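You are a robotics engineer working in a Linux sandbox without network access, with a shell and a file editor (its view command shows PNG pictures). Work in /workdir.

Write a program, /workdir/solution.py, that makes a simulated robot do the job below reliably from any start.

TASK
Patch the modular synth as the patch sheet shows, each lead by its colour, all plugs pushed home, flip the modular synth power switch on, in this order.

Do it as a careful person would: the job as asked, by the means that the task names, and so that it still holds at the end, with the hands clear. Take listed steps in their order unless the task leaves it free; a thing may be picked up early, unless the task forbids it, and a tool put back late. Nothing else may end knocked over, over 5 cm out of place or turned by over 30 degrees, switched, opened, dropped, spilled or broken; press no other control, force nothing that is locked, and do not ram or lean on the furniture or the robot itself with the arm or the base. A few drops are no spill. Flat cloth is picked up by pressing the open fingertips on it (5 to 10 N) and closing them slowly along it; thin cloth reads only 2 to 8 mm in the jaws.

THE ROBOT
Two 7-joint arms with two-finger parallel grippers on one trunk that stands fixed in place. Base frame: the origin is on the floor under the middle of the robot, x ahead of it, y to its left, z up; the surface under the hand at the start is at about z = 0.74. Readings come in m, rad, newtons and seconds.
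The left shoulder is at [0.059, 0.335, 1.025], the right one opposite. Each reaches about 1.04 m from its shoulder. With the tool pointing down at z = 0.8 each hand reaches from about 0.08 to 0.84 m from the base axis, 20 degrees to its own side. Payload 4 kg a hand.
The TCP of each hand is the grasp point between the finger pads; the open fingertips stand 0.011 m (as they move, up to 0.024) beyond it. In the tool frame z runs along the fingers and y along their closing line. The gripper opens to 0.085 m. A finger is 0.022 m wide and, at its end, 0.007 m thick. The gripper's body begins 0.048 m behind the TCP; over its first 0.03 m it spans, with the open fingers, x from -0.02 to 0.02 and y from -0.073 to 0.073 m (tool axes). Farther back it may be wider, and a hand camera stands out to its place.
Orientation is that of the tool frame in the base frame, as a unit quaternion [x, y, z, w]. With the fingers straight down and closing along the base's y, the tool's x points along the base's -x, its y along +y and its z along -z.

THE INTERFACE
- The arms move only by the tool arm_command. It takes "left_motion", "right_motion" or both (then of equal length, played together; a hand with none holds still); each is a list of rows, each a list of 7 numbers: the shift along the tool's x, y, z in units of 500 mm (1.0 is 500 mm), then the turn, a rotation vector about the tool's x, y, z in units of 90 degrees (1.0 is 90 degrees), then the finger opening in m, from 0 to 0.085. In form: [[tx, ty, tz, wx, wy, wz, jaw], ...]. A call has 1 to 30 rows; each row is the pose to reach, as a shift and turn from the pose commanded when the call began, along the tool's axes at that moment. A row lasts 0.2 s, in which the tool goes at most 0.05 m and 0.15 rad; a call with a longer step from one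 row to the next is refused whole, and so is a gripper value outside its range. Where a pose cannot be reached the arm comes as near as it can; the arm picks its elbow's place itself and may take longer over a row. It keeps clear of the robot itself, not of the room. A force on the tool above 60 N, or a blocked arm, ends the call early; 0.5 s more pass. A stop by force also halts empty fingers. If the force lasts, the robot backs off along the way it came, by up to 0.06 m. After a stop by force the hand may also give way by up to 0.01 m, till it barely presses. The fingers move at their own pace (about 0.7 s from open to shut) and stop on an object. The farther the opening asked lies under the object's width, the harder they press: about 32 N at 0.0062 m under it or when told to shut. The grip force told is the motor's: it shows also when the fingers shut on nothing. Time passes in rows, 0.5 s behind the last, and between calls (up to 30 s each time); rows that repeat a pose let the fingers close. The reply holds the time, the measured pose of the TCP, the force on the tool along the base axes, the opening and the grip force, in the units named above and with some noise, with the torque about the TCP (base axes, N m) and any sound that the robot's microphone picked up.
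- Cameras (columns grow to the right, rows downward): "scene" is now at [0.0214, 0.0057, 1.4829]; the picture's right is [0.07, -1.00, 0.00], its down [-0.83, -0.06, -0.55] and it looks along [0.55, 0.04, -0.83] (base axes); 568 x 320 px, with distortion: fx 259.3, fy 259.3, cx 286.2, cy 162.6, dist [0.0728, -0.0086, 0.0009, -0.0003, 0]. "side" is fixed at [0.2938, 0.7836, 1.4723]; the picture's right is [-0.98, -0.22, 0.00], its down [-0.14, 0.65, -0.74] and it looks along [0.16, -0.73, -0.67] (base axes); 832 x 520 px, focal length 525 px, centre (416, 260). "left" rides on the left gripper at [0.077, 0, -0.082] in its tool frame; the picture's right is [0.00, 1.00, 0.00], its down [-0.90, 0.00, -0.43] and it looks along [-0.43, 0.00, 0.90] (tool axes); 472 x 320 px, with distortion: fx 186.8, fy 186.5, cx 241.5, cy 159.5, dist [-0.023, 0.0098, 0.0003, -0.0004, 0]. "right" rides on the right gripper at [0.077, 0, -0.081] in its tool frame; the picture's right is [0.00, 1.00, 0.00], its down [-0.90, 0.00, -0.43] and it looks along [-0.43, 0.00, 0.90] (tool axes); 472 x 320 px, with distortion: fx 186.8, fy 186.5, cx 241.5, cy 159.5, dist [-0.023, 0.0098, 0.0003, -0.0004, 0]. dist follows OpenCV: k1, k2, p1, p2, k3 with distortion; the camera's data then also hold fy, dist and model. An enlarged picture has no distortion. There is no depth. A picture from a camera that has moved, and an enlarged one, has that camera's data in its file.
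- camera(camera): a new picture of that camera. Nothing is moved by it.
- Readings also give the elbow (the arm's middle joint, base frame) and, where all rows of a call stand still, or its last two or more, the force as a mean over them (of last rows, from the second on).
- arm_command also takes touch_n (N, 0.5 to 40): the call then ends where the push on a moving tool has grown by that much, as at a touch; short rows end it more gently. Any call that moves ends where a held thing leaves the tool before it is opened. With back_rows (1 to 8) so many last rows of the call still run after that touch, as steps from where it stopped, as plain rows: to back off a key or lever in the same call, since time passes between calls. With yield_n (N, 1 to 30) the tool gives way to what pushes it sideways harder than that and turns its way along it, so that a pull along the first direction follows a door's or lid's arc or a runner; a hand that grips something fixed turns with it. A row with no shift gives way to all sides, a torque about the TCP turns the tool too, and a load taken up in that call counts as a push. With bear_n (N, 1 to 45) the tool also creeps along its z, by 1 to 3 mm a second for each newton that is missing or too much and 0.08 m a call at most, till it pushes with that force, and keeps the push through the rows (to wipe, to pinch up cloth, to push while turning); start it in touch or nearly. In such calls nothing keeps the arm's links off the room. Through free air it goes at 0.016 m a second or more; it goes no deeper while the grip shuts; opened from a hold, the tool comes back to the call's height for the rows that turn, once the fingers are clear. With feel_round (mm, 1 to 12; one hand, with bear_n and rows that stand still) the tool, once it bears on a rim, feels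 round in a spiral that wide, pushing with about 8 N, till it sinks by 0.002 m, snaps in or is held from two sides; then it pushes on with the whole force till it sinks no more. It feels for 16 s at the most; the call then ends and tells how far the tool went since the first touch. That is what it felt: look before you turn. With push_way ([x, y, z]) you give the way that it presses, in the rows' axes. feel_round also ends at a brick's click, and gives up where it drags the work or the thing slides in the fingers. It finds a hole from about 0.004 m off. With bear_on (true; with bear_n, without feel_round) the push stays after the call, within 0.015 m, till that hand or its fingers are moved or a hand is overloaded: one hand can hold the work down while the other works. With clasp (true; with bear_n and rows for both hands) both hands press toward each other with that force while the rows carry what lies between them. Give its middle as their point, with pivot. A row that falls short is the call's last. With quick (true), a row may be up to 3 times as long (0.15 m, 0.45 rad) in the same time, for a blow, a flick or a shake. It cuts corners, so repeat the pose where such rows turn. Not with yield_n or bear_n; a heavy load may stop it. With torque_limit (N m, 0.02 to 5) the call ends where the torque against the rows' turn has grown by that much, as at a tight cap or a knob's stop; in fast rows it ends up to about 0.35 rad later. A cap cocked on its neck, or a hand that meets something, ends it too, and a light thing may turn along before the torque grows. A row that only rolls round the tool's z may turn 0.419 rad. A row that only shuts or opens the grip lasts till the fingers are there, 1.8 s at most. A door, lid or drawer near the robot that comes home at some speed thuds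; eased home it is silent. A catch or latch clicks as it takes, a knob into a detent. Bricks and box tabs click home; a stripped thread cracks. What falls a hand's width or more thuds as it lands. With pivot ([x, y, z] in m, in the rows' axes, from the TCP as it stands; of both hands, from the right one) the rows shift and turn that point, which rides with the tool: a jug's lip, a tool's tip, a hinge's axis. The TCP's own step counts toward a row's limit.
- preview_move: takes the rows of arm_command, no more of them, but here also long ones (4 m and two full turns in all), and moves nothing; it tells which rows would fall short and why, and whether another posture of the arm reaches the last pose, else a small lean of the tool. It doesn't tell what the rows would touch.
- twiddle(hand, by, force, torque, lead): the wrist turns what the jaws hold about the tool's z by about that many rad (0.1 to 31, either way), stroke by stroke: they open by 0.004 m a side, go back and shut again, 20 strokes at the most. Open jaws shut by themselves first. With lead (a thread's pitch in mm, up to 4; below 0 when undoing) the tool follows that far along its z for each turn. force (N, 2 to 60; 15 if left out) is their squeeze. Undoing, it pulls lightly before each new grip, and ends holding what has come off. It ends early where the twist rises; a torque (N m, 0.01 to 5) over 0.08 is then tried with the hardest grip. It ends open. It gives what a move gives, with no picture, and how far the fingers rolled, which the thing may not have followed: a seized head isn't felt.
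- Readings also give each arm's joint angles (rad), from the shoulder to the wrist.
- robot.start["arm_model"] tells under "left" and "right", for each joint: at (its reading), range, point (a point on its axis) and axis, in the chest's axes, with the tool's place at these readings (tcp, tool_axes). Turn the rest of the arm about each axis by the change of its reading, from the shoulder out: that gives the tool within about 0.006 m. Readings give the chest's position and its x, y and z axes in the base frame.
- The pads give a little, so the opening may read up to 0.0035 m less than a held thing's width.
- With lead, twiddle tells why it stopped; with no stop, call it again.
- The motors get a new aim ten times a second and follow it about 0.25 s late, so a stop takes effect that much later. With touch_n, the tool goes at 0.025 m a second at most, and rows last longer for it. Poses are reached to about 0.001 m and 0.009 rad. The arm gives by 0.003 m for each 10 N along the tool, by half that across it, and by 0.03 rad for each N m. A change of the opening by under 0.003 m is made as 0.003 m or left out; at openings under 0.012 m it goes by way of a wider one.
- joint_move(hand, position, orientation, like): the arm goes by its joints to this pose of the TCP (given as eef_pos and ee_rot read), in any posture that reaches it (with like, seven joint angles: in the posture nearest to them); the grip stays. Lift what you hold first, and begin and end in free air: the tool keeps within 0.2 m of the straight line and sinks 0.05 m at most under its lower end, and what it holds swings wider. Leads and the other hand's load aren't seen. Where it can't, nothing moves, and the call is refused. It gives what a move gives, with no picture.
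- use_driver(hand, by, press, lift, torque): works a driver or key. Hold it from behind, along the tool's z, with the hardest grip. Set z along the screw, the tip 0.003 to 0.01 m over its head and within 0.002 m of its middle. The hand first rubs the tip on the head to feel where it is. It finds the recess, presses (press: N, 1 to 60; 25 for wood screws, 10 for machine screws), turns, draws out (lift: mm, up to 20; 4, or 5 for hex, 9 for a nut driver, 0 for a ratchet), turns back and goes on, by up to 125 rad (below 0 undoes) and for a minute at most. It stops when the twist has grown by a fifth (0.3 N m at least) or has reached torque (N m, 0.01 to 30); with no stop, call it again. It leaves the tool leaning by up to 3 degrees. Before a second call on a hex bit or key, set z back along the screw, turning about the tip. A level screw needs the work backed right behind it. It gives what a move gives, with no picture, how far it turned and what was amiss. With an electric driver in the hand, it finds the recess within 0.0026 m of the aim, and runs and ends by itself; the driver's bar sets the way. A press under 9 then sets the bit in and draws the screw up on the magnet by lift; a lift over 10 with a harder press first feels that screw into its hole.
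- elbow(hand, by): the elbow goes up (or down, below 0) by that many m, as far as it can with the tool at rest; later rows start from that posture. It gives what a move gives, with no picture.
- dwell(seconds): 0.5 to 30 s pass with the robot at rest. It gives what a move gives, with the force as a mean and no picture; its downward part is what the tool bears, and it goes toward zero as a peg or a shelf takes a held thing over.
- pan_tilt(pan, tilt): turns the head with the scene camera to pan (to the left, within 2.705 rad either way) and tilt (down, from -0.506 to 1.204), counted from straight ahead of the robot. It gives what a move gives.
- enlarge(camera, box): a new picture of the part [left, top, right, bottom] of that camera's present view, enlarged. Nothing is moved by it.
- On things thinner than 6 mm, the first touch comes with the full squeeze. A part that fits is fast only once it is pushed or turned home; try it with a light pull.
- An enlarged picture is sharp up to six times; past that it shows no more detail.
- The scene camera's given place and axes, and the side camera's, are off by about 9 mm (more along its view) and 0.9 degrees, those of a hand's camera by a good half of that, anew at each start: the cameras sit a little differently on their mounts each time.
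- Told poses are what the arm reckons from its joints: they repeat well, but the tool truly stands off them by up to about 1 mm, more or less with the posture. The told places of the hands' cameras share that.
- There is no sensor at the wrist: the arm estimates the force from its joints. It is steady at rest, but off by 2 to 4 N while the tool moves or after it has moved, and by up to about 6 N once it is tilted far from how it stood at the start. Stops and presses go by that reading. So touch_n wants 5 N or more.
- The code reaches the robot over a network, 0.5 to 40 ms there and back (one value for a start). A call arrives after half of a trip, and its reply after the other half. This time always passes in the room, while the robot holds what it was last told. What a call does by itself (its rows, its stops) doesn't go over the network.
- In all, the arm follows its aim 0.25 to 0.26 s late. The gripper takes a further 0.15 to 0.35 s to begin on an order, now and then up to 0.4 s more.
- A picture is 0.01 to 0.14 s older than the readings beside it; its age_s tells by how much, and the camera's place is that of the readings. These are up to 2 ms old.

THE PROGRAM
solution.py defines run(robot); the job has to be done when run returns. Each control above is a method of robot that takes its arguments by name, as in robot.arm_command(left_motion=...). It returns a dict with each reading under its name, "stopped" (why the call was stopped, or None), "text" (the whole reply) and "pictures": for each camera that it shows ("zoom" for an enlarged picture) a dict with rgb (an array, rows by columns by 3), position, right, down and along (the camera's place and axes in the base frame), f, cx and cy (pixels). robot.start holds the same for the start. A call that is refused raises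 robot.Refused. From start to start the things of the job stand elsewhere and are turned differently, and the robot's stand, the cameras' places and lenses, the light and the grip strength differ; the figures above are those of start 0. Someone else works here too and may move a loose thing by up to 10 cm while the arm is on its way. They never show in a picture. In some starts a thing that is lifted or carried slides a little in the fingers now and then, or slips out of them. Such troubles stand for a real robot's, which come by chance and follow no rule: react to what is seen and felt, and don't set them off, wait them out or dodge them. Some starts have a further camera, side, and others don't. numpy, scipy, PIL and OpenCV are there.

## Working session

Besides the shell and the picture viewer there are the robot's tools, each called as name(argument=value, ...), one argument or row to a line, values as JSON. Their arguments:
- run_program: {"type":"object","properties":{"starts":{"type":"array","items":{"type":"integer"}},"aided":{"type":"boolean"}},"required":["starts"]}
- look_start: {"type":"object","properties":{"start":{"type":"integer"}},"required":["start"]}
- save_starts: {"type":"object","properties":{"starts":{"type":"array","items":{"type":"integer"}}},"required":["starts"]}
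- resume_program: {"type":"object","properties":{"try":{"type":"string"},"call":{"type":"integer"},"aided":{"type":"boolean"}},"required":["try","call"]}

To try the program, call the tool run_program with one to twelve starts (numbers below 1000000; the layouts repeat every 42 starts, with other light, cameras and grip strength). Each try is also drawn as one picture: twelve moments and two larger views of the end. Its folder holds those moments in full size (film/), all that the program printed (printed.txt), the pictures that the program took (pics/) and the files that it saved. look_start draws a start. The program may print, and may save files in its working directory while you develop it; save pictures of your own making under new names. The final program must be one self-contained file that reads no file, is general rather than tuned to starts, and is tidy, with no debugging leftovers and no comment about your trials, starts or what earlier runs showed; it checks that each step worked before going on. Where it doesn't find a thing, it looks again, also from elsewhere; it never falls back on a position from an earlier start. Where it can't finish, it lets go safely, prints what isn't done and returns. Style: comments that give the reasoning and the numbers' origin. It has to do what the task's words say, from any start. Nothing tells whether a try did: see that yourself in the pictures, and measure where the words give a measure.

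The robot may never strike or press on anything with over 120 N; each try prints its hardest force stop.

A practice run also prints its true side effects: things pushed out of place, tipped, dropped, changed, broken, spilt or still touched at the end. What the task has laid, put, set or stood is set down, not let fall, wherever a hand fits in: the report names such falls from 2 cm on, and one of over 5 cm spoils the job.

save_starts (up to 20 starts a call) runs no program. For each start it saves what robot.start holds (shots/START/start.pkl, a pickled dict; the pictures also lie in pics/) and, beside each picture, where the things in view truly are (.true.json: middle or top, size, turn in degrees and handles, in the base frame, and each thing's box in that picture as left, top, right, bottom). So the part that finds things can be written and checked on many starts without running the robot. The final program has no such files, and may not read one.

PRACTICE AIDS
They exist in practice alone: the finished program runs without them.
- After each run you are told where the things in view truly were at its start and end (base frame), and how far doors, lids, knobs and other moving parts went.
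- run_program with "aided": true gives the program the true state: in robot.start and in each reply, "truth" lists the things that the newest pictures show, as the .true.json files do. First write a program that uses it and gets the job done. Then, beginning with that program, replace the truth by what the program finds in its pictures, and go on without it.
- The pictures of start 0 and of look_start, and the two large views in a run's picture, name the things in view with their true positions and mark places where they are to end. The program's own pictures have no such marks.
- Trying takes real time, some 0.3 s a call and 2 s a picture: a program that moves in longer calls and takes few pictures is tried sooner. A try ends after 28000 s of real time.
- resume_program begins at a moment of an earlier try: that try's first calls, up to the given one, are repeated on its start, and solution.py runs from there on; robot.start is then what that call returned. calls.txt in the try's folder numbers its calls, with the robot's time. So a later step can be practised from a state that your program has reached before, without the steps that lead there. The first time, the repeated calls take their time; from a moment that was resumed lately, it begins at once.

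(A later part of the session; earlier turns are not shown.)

View /workdir/v/a.png

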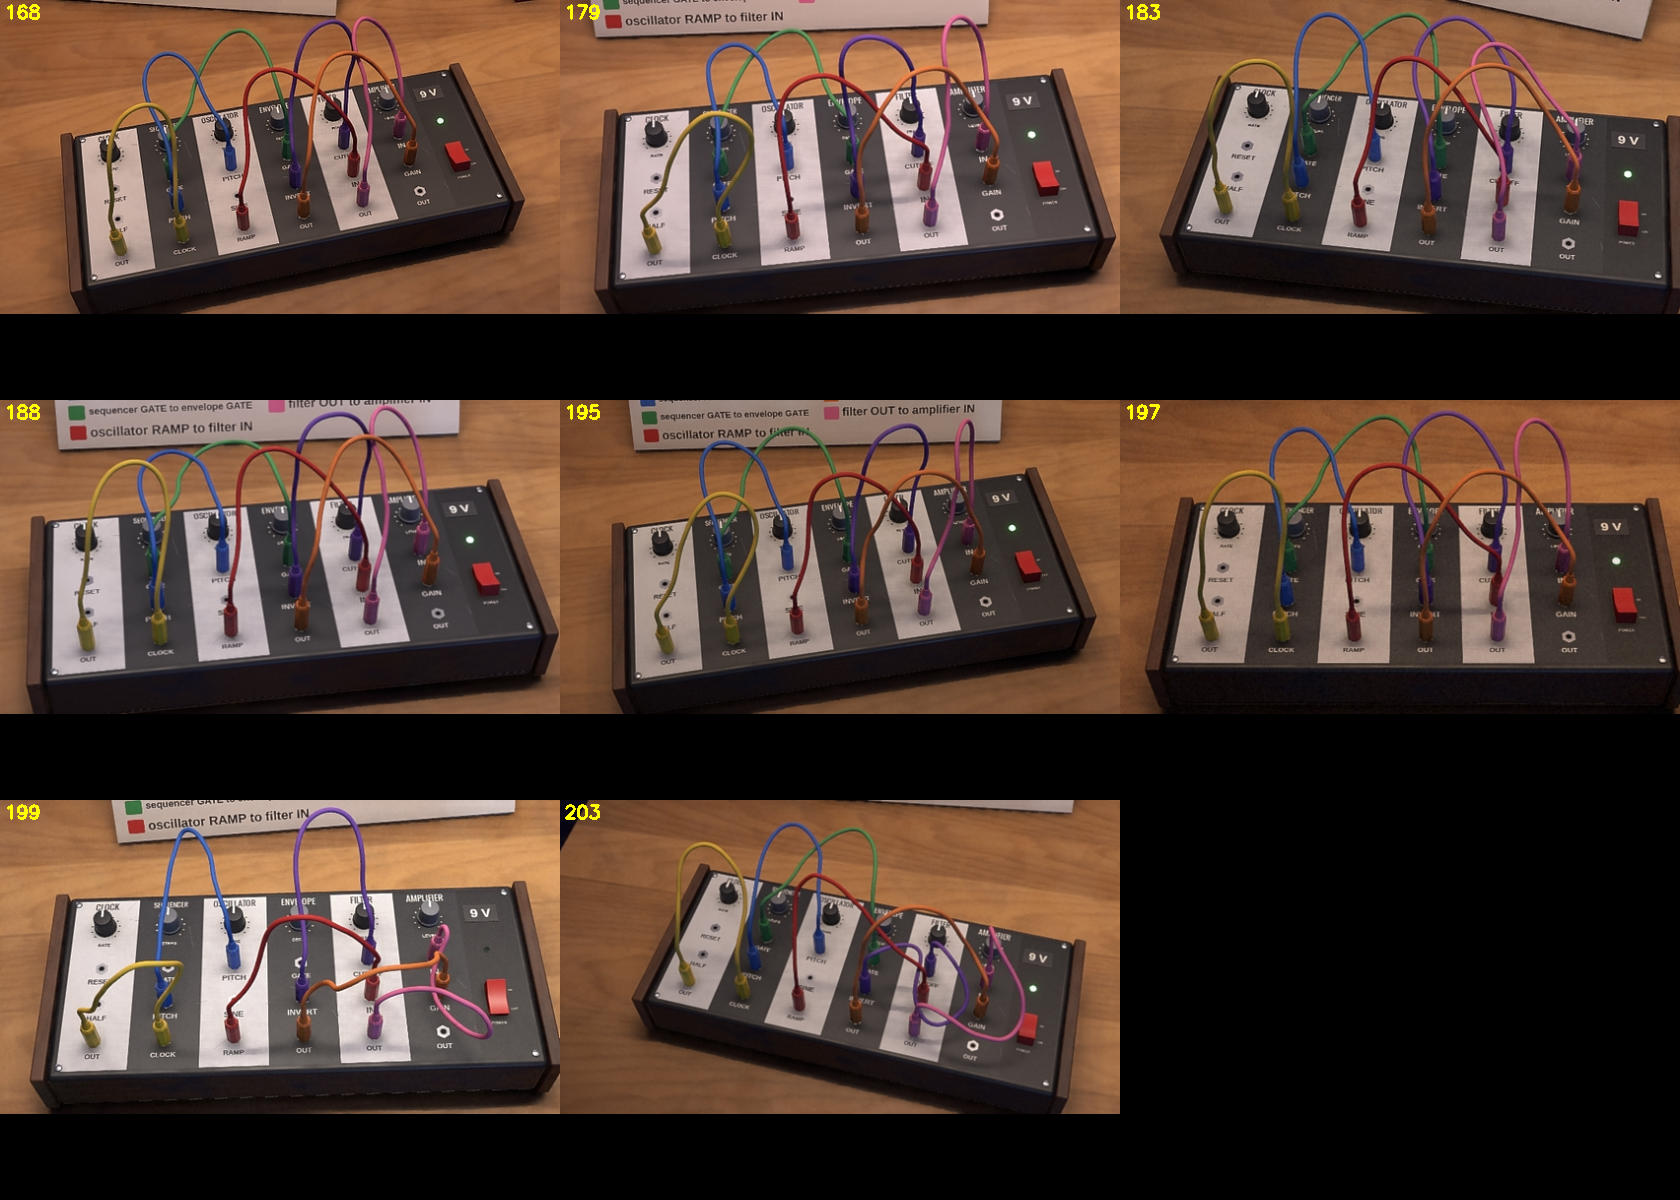

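```bash
cd /workdir && cat sm.py | head -30; python sm.py 052_start199 | cut -c1-200 | head -90; sed -n 215,460p src/80_lead.py
```

```text
import sys,re,os
# sm.py RUN [pattern] : condensed log
run=sys.argv[1]; f=f'runs/{run}/log.txt'
L=open(f if os.path.exists(f) else f'runs/{run}/printed.txt').read().split('\n')
out='';push=[]
for l in L:
    w=l.split()
    if len(w)<4: continue
    k=w[3]; nums=[float(x) for x in re.findall(r'-?\d+\.?\d*(?:e-?\d+)?',l.split(']',1)[-1])]
    if push and k not in('push','HEARD'): out+=f' F{max(push,key=abs):.0f}/{len(push)}'; push=[]
    if k=='=====': out+=f'\n{w[4]:6} {w[0][1:]} {w[1]}:'
    elif k=='pick': out+=f' pick{w[4][0].upper()}{round(__import__("math").degrees(__import__("math").acos(min(1,nums[-1]))))}'+('p' if 'True' in l else '')+('' if 'skew 0 ' in l else 's')
    elif k=='catch': out+=' catch'
    elif k=='let': out+=' SWAP'
    elif k in('bring','second'): out+=f' |{w[4][0].upper()}'; push=[]
    elif k=='align': out+=f' a{(nums[0]**2+nums[1]**2)**.5:.1f}'
    elif k=='height': out+=f' h{nums[2]:.1f}'
    elif k=='push': push.append(nums[3])
    elif k=='felt': out+=' FELT'
    elif k=='shoulder': out+=' SHOULDER'
    elif k=='HEARD': out+='*' if 'snap' in l else ' HEARD'+l.split('HEARD')[1]
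    elif k=='TROUBLE': out+=f' !{w[1]}{w[2]}'+l.split('TROUBLE')[1][:32]
    elif k.isupper(): out+=' '+l.split(']',1)[1][:60]
print(run+out)
052_start199
green  77s c44: pickR89s catch |L a0.4 h8.8* F19/5 |R a2.6 a0.2 h9.2* F20/6
blue   186s c142: pickL89s catch  STOPPED stopped in row 3 (right hand): the held thing left  HEARD : pop HEARD : pop SWAP catch |R a4.1 a0.7 h9.1* F11/4 |L a0.2 h9.0* F16/5  STRUCK (1, 0) []  STRUCK 
green  338s c279: !c294f27] no hand can get at the lead pickL89s catch !c339f36] the right hand has no clear way catch !c348f38] the right hand has no clear way catch !c357f40] the right hand has no c
purple 563s c475: pickL89s HEARD : thud catch SWAP catch |R a1.0 h8.4* F12/4 |L a0.9 h8.7* F14/5
red    696s c595: pickR89s catch SWAP catch |R a1.3 a0.8 h9.4* F17/5 |L a1.6 h9.0* F14/4
pink   842s c724: pickR89s catch SWAP catch |R a1.0 h9.5* F11/4 |L a1.3 a0.4 h8.6* F13/5
orange 981s c850: pickR89s catch SWAP catch |R a0.7 h12.4 FELT h4.4 F28/4 SHOULDER* F16/4 |L a0.5 h9.8* F11/5
yellow 1150s c991: pickL89s catch |L a1.5 h9.3* F23/6 |R a2.3 h9.0* F12/5
green  1293s c1106: pickR88s  STOPPED stopped in row 3 (right hand): the held thing left  !c1131f140] the plug slipped from the right pickR88s !c1170f146] joint_move was refused (it foun pickR88s !c12
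            return []
        return [(cost, [shifted(pose, 0.14 * UP - 0.02 * ahead), shifted(pose, (HOVER - 0.006) * UP), pose], ahead)
                for cost, pose, ahead in self.stances(hand, grip, 0.006)]

    def can_insert(self, hand):
        """Not if the plug has slid so far that the pads have only its pin or cable."""
        return hand.gap > 0.009 and bool(hand.best_plan(self.insertions(hand, hand.held), 1, from_here=True, alone_from=0))

    def watch_posts(self, hand, worker_ahead):
        """Options (cost, poses) for the hand to look across the other's work, low, from in front of the case."""
        panel = self.room.panel
        jack = self.jack(hand.other)
        target, u = jack + 0.02 * UP, panel.local(jack)[0]
        options = []
        for aside, v, w, degrees in itertools.product((0.1, 0.13, 0.16), (-0.105, -0.135), (0.09, 0.125), (90, 70)):
            ahead = self.heading(hand, degrees)
            pose = Pose(panel.place([u - hand.side * aside, v, w]), attitude(np.arctan2(ahead[1], ahead[0]), GRIP_ANGLE))
            lens = self.eyes.lens(hand.name, pose)
            sight, lines = unit((target - lens.p) * [1, 1, 0]), np.linspace(lens.p, target + [[-0.02], [0], [0.02]] * UP, 40, axis=1)[:, 8:]
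            behind_plugs = sum(post_distance(lines[1], panel.jack(other), 0.06, 0.007).min() < 0.004 for other in self.room.plugged)
            middles, radii = hand_outline(pose.p[None], pose.R[None], JAW_NARROW)
            behind_fingers = (apart(lines, np.zeros(32), middles[0], radii) < 0.005).sum()
            # Two lines of sight tell most at right angles; a little more to the plug's front, the worker's fingers hide less.
            cost = 3 * behind_plugs + 1.5 * behind_fingers + 4 * (sight @ worker_ahead + 0.35) ** 2 + 10 * norm(target - lens.p) + 10 * w
            if len(hand.chain.postures(pose)):
                options.append((cost, [shifted(pose, (0.19 - w) * UP), pose]))
        return options

    def bring_both(self):
        """One plug to over its jack, the other hand to where it can watch. Gives the first hand."""
        for hand in sorted(self.jacks, key=lambda hand: self.jacks[hand][1]):
            for cost, poses, ahead in self.job.ranked(self.insertions(hand, hand.held))[:5]:
                if not hand.plan(poses, from_here=True, alone_from=0):
                    continue
                course = hand.plan(poses[:2], from_here=True, alone_from=0)[1]
                for _, post in self.job.ranked(self.watch_posts(hand.other, ahead))[:12]:
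                    watch = hand.other.plan(post, from_here=True, alone_from=0)
                    if watch and self.move_in_turns((hand, hand.other), (course, watch[1])):
                        log("bring", hand.name, cost, ahead, self.room.panel.local(post[-1].p))
                        return hand
        raise Trouble("the hands cannot bring the lead to its jacks")

    def bring_second(self, hand):
        _, _, (_, poses, ahead) = hand.best_plan(self.insertions(hand, hand.held), from_here=True, alone_from=0)
        course = hand.plan(poses[:2], from_here=True, alone_from=0)[1]
        watcher, outlines = hand.other, arm_outline(hand.chain, course, hand.gap)

        def makes_way(post):
            middles, radii = hand_outline(post.p[None], post.R[None], JAW_NARROW)
            return apart(*outlines, middles[0], radii).min() > 0.012

        posts = [(cost, post[1:]) for cost, post in self.watch_posts(watcher, ahead) if makes_way(post[1])]
        watch = watcher.best_plan(posts, from_here=True)
        log("second", hand.name, ahead, watch and self.room.panel.local(watch[2][1][-1].p))
        if watch:
            watcher.trace(watch[1])
        if not watch or hand.room_round(course).min() < 0:
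            self.job.withdraw(watcher)
            self.job.park(watcher)
        hand.trace(course)

    # -- plugging it in

    def measure(self, hand):
        """Whether the hands' cameras show the held plug plainly, and that plug counted from its jack."""
        plain = self.sight.in_hand(hand, self.job.hands, self.mounts)
        plug = hand.held.to_room(hand.pose)
        return plain, Plug(plug.foot - self.jack(hand), plug.axis)

    def line_up(self, hand):
        """The pin upright and 5 mm over the jack. A jack takes a pin that is 1.8 mm off, and a last correction
        of under 3 mm comes true to well within that. If other views of the plug have not helped, feel has to do."""
        for turn in range(4):
            plain, plug = self.measure(hand)
            log("align", plain, plug.at(PIN) * 1e3, plug.axis)
            if not (plain or turn or self.job.troubles > 2):
                raise Trouble("the held plug is not plain to see")
            if not hand.correct(pose_for(Plug(self.jack(hand) + (PIN + 0.005) * UP, -UP), hand.held, hand.pose.R[:, 2])):
                hand.nudge(0.015 * UP)
                raise Trouble("the hand is hindered over the jack")
            if norm(plug.at(PIN)[:2]) + BODY * norm(plug.axis[:2]) < 0.003:
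                return

    def entered(self, hand):
        """The height of the plug's foot if its pin is 3 mm or more down the hole, not on the nut or tipped over; else None."""
        plug = self.measure(hand)[1]
        log("height", plug.foot * 1e3, plug.axis)
        return plug.foot[2] if plug.foot[2] < PIN - 0.003 and norm(plug.foot[:2]) < 0.004 and norm(plug.axis[:2]) < 0.14 else None

    def insert(self, hand):
        """The jack's spring is heard to snap behind the pin's tip when the plug is home."""
        jack, snaps = self.jacks[hand], self.job.heard["snap"]
        self.mounts = self.job.survey.register()
        self.line_up(hand)
        hand.nudge(-0.011 * UP, touch_n=7)      # the first 6 mm of the jack take about 3 N
        height = self.entered(hand)
        if height is None:
            hand.slide(hand.aim, rest=4, bear_n=12, feel_round=5, push_way=(-UP @ hand.aim.R).tolist())
            log("felt", self.job.reading["stopped"])
            height = self.entered(hand)
        home = self.job.heard["snap"] > snaps
        if height is None and not home:
            hand.nudge(0.02 * UP)
            raise Trouble("the pin does not find the jack")
        self.room.plugged[jack] = self.colour
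        # From about 21 N the plug slides in the pads, and the hand sinks further than it: keep that off the panel.
        spare = hand_room(self.room, [hand.pose], hand.gap, jack)[0] - 0.001
        if home or hand.drive(-UP, min(height + 0.004, spare), 26, "snap"):
            self.job.home.add(jack)
        self.let_go(hand)

    def reach_for(self, hand, grip, height):
        """The open fingers round the plug that stands in the hand's jack."""
        options = []
        for cost, pose, _ in self.stances(hand, grip, height):
            back = shifted(pose, -0.07 * pose.R[:, 2])
            options.append((cost + 2 * norm(turn_of(hand.pose.R.T @ pose.R)), [shifted(back, 0.11 * UP), back, pose]))
        planned = hand.best_plan([(cost, poses[1:]) for cost, poses in options if norm(poses[1].p - hand.pose.p) < 0.08],
                                 1, from_here=True, skip=self.jacks[hand])
        hand.grip(JAW_NARROW)
        if planned:
            hand.slide(planned[2][1][0])
        else:
            self.job.withdraw(hand)
            planned = hand.best_plan(options, skip=self.jacks[hand])
            if not planned:
                raise Trouble("the plug in the jack cannot be reached")
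            hand.fly(planned[1][0])
            hand.trace(planned[1][:steps_through(planned[2][1])[1][1] + 1])
        hand.slide(planned[2][1][-1], step=0.015)

    def height(self, hand):
        """Of the plug that stands in the hand's jack; None if it is not there."""
        views = self.eyes.zooms(Plug(self.jack(hand), -UP).surroundings(0.04))
        for view in views:
            view.remount(self.mounts[view.camera])
        heights = self.sight.standing(views, self.jacks[hand])
        return np.median(heights) if heights else None

    def press_home(self, hand):
        """Where friction alone would not carry the push, the pads bear on the plug's shoulder. No plug takes over 45 N."""
        jack = self.jacks[hand]
        if hand.held is not None:
            self.let_go(hand)
        height = self.height(hand)
        if height is None:
            del self.room.plugged[jack]
            return
        self.reach_for(hand, SHOULDER_GRIP, max(height, 0) + 0.002)     # a measured height may be 2 mm short
        hand.grip(0)
        log("shoulder", hand.gap)
        snapped = hand.gap > EMPTY and hand.drive(-UP, max(height, 0) + 0.009, 48, "snap")
        self.let_go(hand)
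        if not snapped:
            height = self.height(hand)
            if height is None or height > 0.002:
                raise Trouble("the plug does not go home")
        self.job.home.add(jack)

    def unplug(self, hand):
        """The other plug is lost or badly held: begin anew from this one, whose place is known."""
        jack = self.jacks[hand]
        self.reach_for(hand, FREE_GRIP, 0)
        self.close_on(hand, FREE_GRIP)
        if not hand.drive(UP, 0.012, 40, "pop"):
            self.let_go(hand)
            raise Trouble("the plug does not come out")
        self.job.pulled += 1
        self.job.home.remove(jack)
        del self.room.plugged[jack]
        hand.nudge(0.03 * UP, step=0.01)

    def lay_down(self):
        """Giving up: a lead that is in the air is laid along the front of the synth, not let fall."""
        holding = sorted((hand for hand in self.jacks if hand.held is not None), key=lambda hand: hand.pose.p[2])
        for hand in holding:
            if hand is holding[-1] and not any(jack in self.room.plugged for jack in self.jacks.values()):
                self.job.park(hand.other)
                options = []
                for aside, degrees in itertools.product((0.25, 0.15, 0.32), (90, 60, 120, -90)):
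                    foot = self.room.panel.place([0.05 - hand.side * aside, -0.14, 0.012 - PANEL_HEIGHT])
                    pose = pose_for(Plug(foot, -self.heading(hand, degrees)), hand.held, -UP)
                    options.append((len(options), [shifted(pose, 0.25 * UP), pose]))
                planned = hand.best_plan(options, 1, from_here=True)
                if planned:
                    hand.trace(planned[1])
            self.let_go(hand)
            self.job.withdraw(hand)

    # -- the whole

    def step(self):
        holding = [hand for hand in self.jacks if hand.held is not None]
        to_go = [hand for hand, jack in self.jacks.items() if jack not in self.room.plugged]
        proud = [hand for hand, jack in self.jacks.items() if hand not in to_go and jack not in self.job.home]
        if proud:
            self.press_home(proud[0])
        elif len(to_go) == 1:
            hand = to_go[0]
            if hand.held is None or not self.can_insert(hand):
                return self.unplug(hand.other)
            self.bring_second(hand)
            checkpoint(self.job, "insert2")  #DEV
            self.insert(hand)
        elif not holding:
            self.pick()
        elif len(holding) == 1:
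            self.hang(holding[0])
            checkpoint(self.job, "hung")  #DEV
            self.catch(holding[0].other)
        else:
            for hand in holding:
                self.sight.check_grip(hand)
                if not self.can_insert(hand):
                    return self.let_dangle(hand)
            self.job.survey.follow_synth()
            first = self.bring_both()
            checkpoint(self.job, "insert1")  #DEV
            self.insert(first)

    def patch(self):
        """Each step goes by what the hands hold and what is plugged, so after a trouble it just goes on from there."""
        self.job.troubles = 0
        for _ in range(40):     # a lead takes four steps if all goes well
            if self.job.home.issuperset(self.jacks.values()) or self.job.troubles > TRIES:
                break
            checkpoint(self.job, self.colour)  #DEV
            if not self.job.attempt(self.step):
                self.job.troubles += 1
                self.job.attempt(self.job.collect_hands)
        self.job.attempt(self.lay_down)
        for hand in self.jacks:
            if hand.held is not None:
                self.job.attempt(self.let_go, hand)
            self.job.attempt(self.job.withdraw, hand)
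```

```bash
cd /workdir; ls; wc -l src/*.py
```

```text
__pycache__
base.py
build.sh
cal.pkl
cam.py
cases.py
cases023.pkl
dev.py
ed.py
ends.py
fake.py
lk.py
mont.py
mt.py
n0.py
pics
pk.py
resume.sh
runs
sg.py
shots
show.py
sm.py
solution.py
sp.py
src
src_v1
src_v2
src_v3
src_v4
src_v5
start0
stats.pkl
t1.py
t10.py
t11.py
t12.py
t13.py
t14.py
t15.py
t15b.py
t16.py
t17.py
t18.py
t19.py
t2.py
t20.py
t21.py
t22.py
t3.py
t30.py
t31.py
t32.py
t33.py
t34.py
t35.py
t36.py
t37.py
t38.py
t39.py
t4.py
t40.py
t41.py
t42.py
t43.py
t44.py
t45.py
t46.py
t47.py
t48.py
t49.py
t5.py
t50.py
t51.py
t52.py
t53.py
t54.py
t55.py
t56.py
t57.py
t6.py
t60.py
t61.py
t7.py
t8.py
t9.py
tt.py
v
x1.py
x10.py
x11.py
x12.py
x13.py
x14.py
x15.py
x16.py
x17.py
x18.py
x19.py
x2.py
x5.npy
x6.py
x7.py
x8.py
x9.py
x_job.py
x_test.py
xcommon.py
xx.py
    54 src/00_head.py
    56 src/05_dev.py
    57 src/10_math.py
    79 src/20_kin.py
   163 src/30_room.py
   211 src/40_hand.py
   216 src/50_view.py
    75 src/55_sheet.py
   211 src/60_plug.py
    65 src/70_eyes.py
   131 src/72_survey.py
    65 src/75_grips.py
   150 src/78_sight.py
   451 src/80_lead.py
   144 src/85_snag.py
   195 src/90_job.py
  2323 total
```

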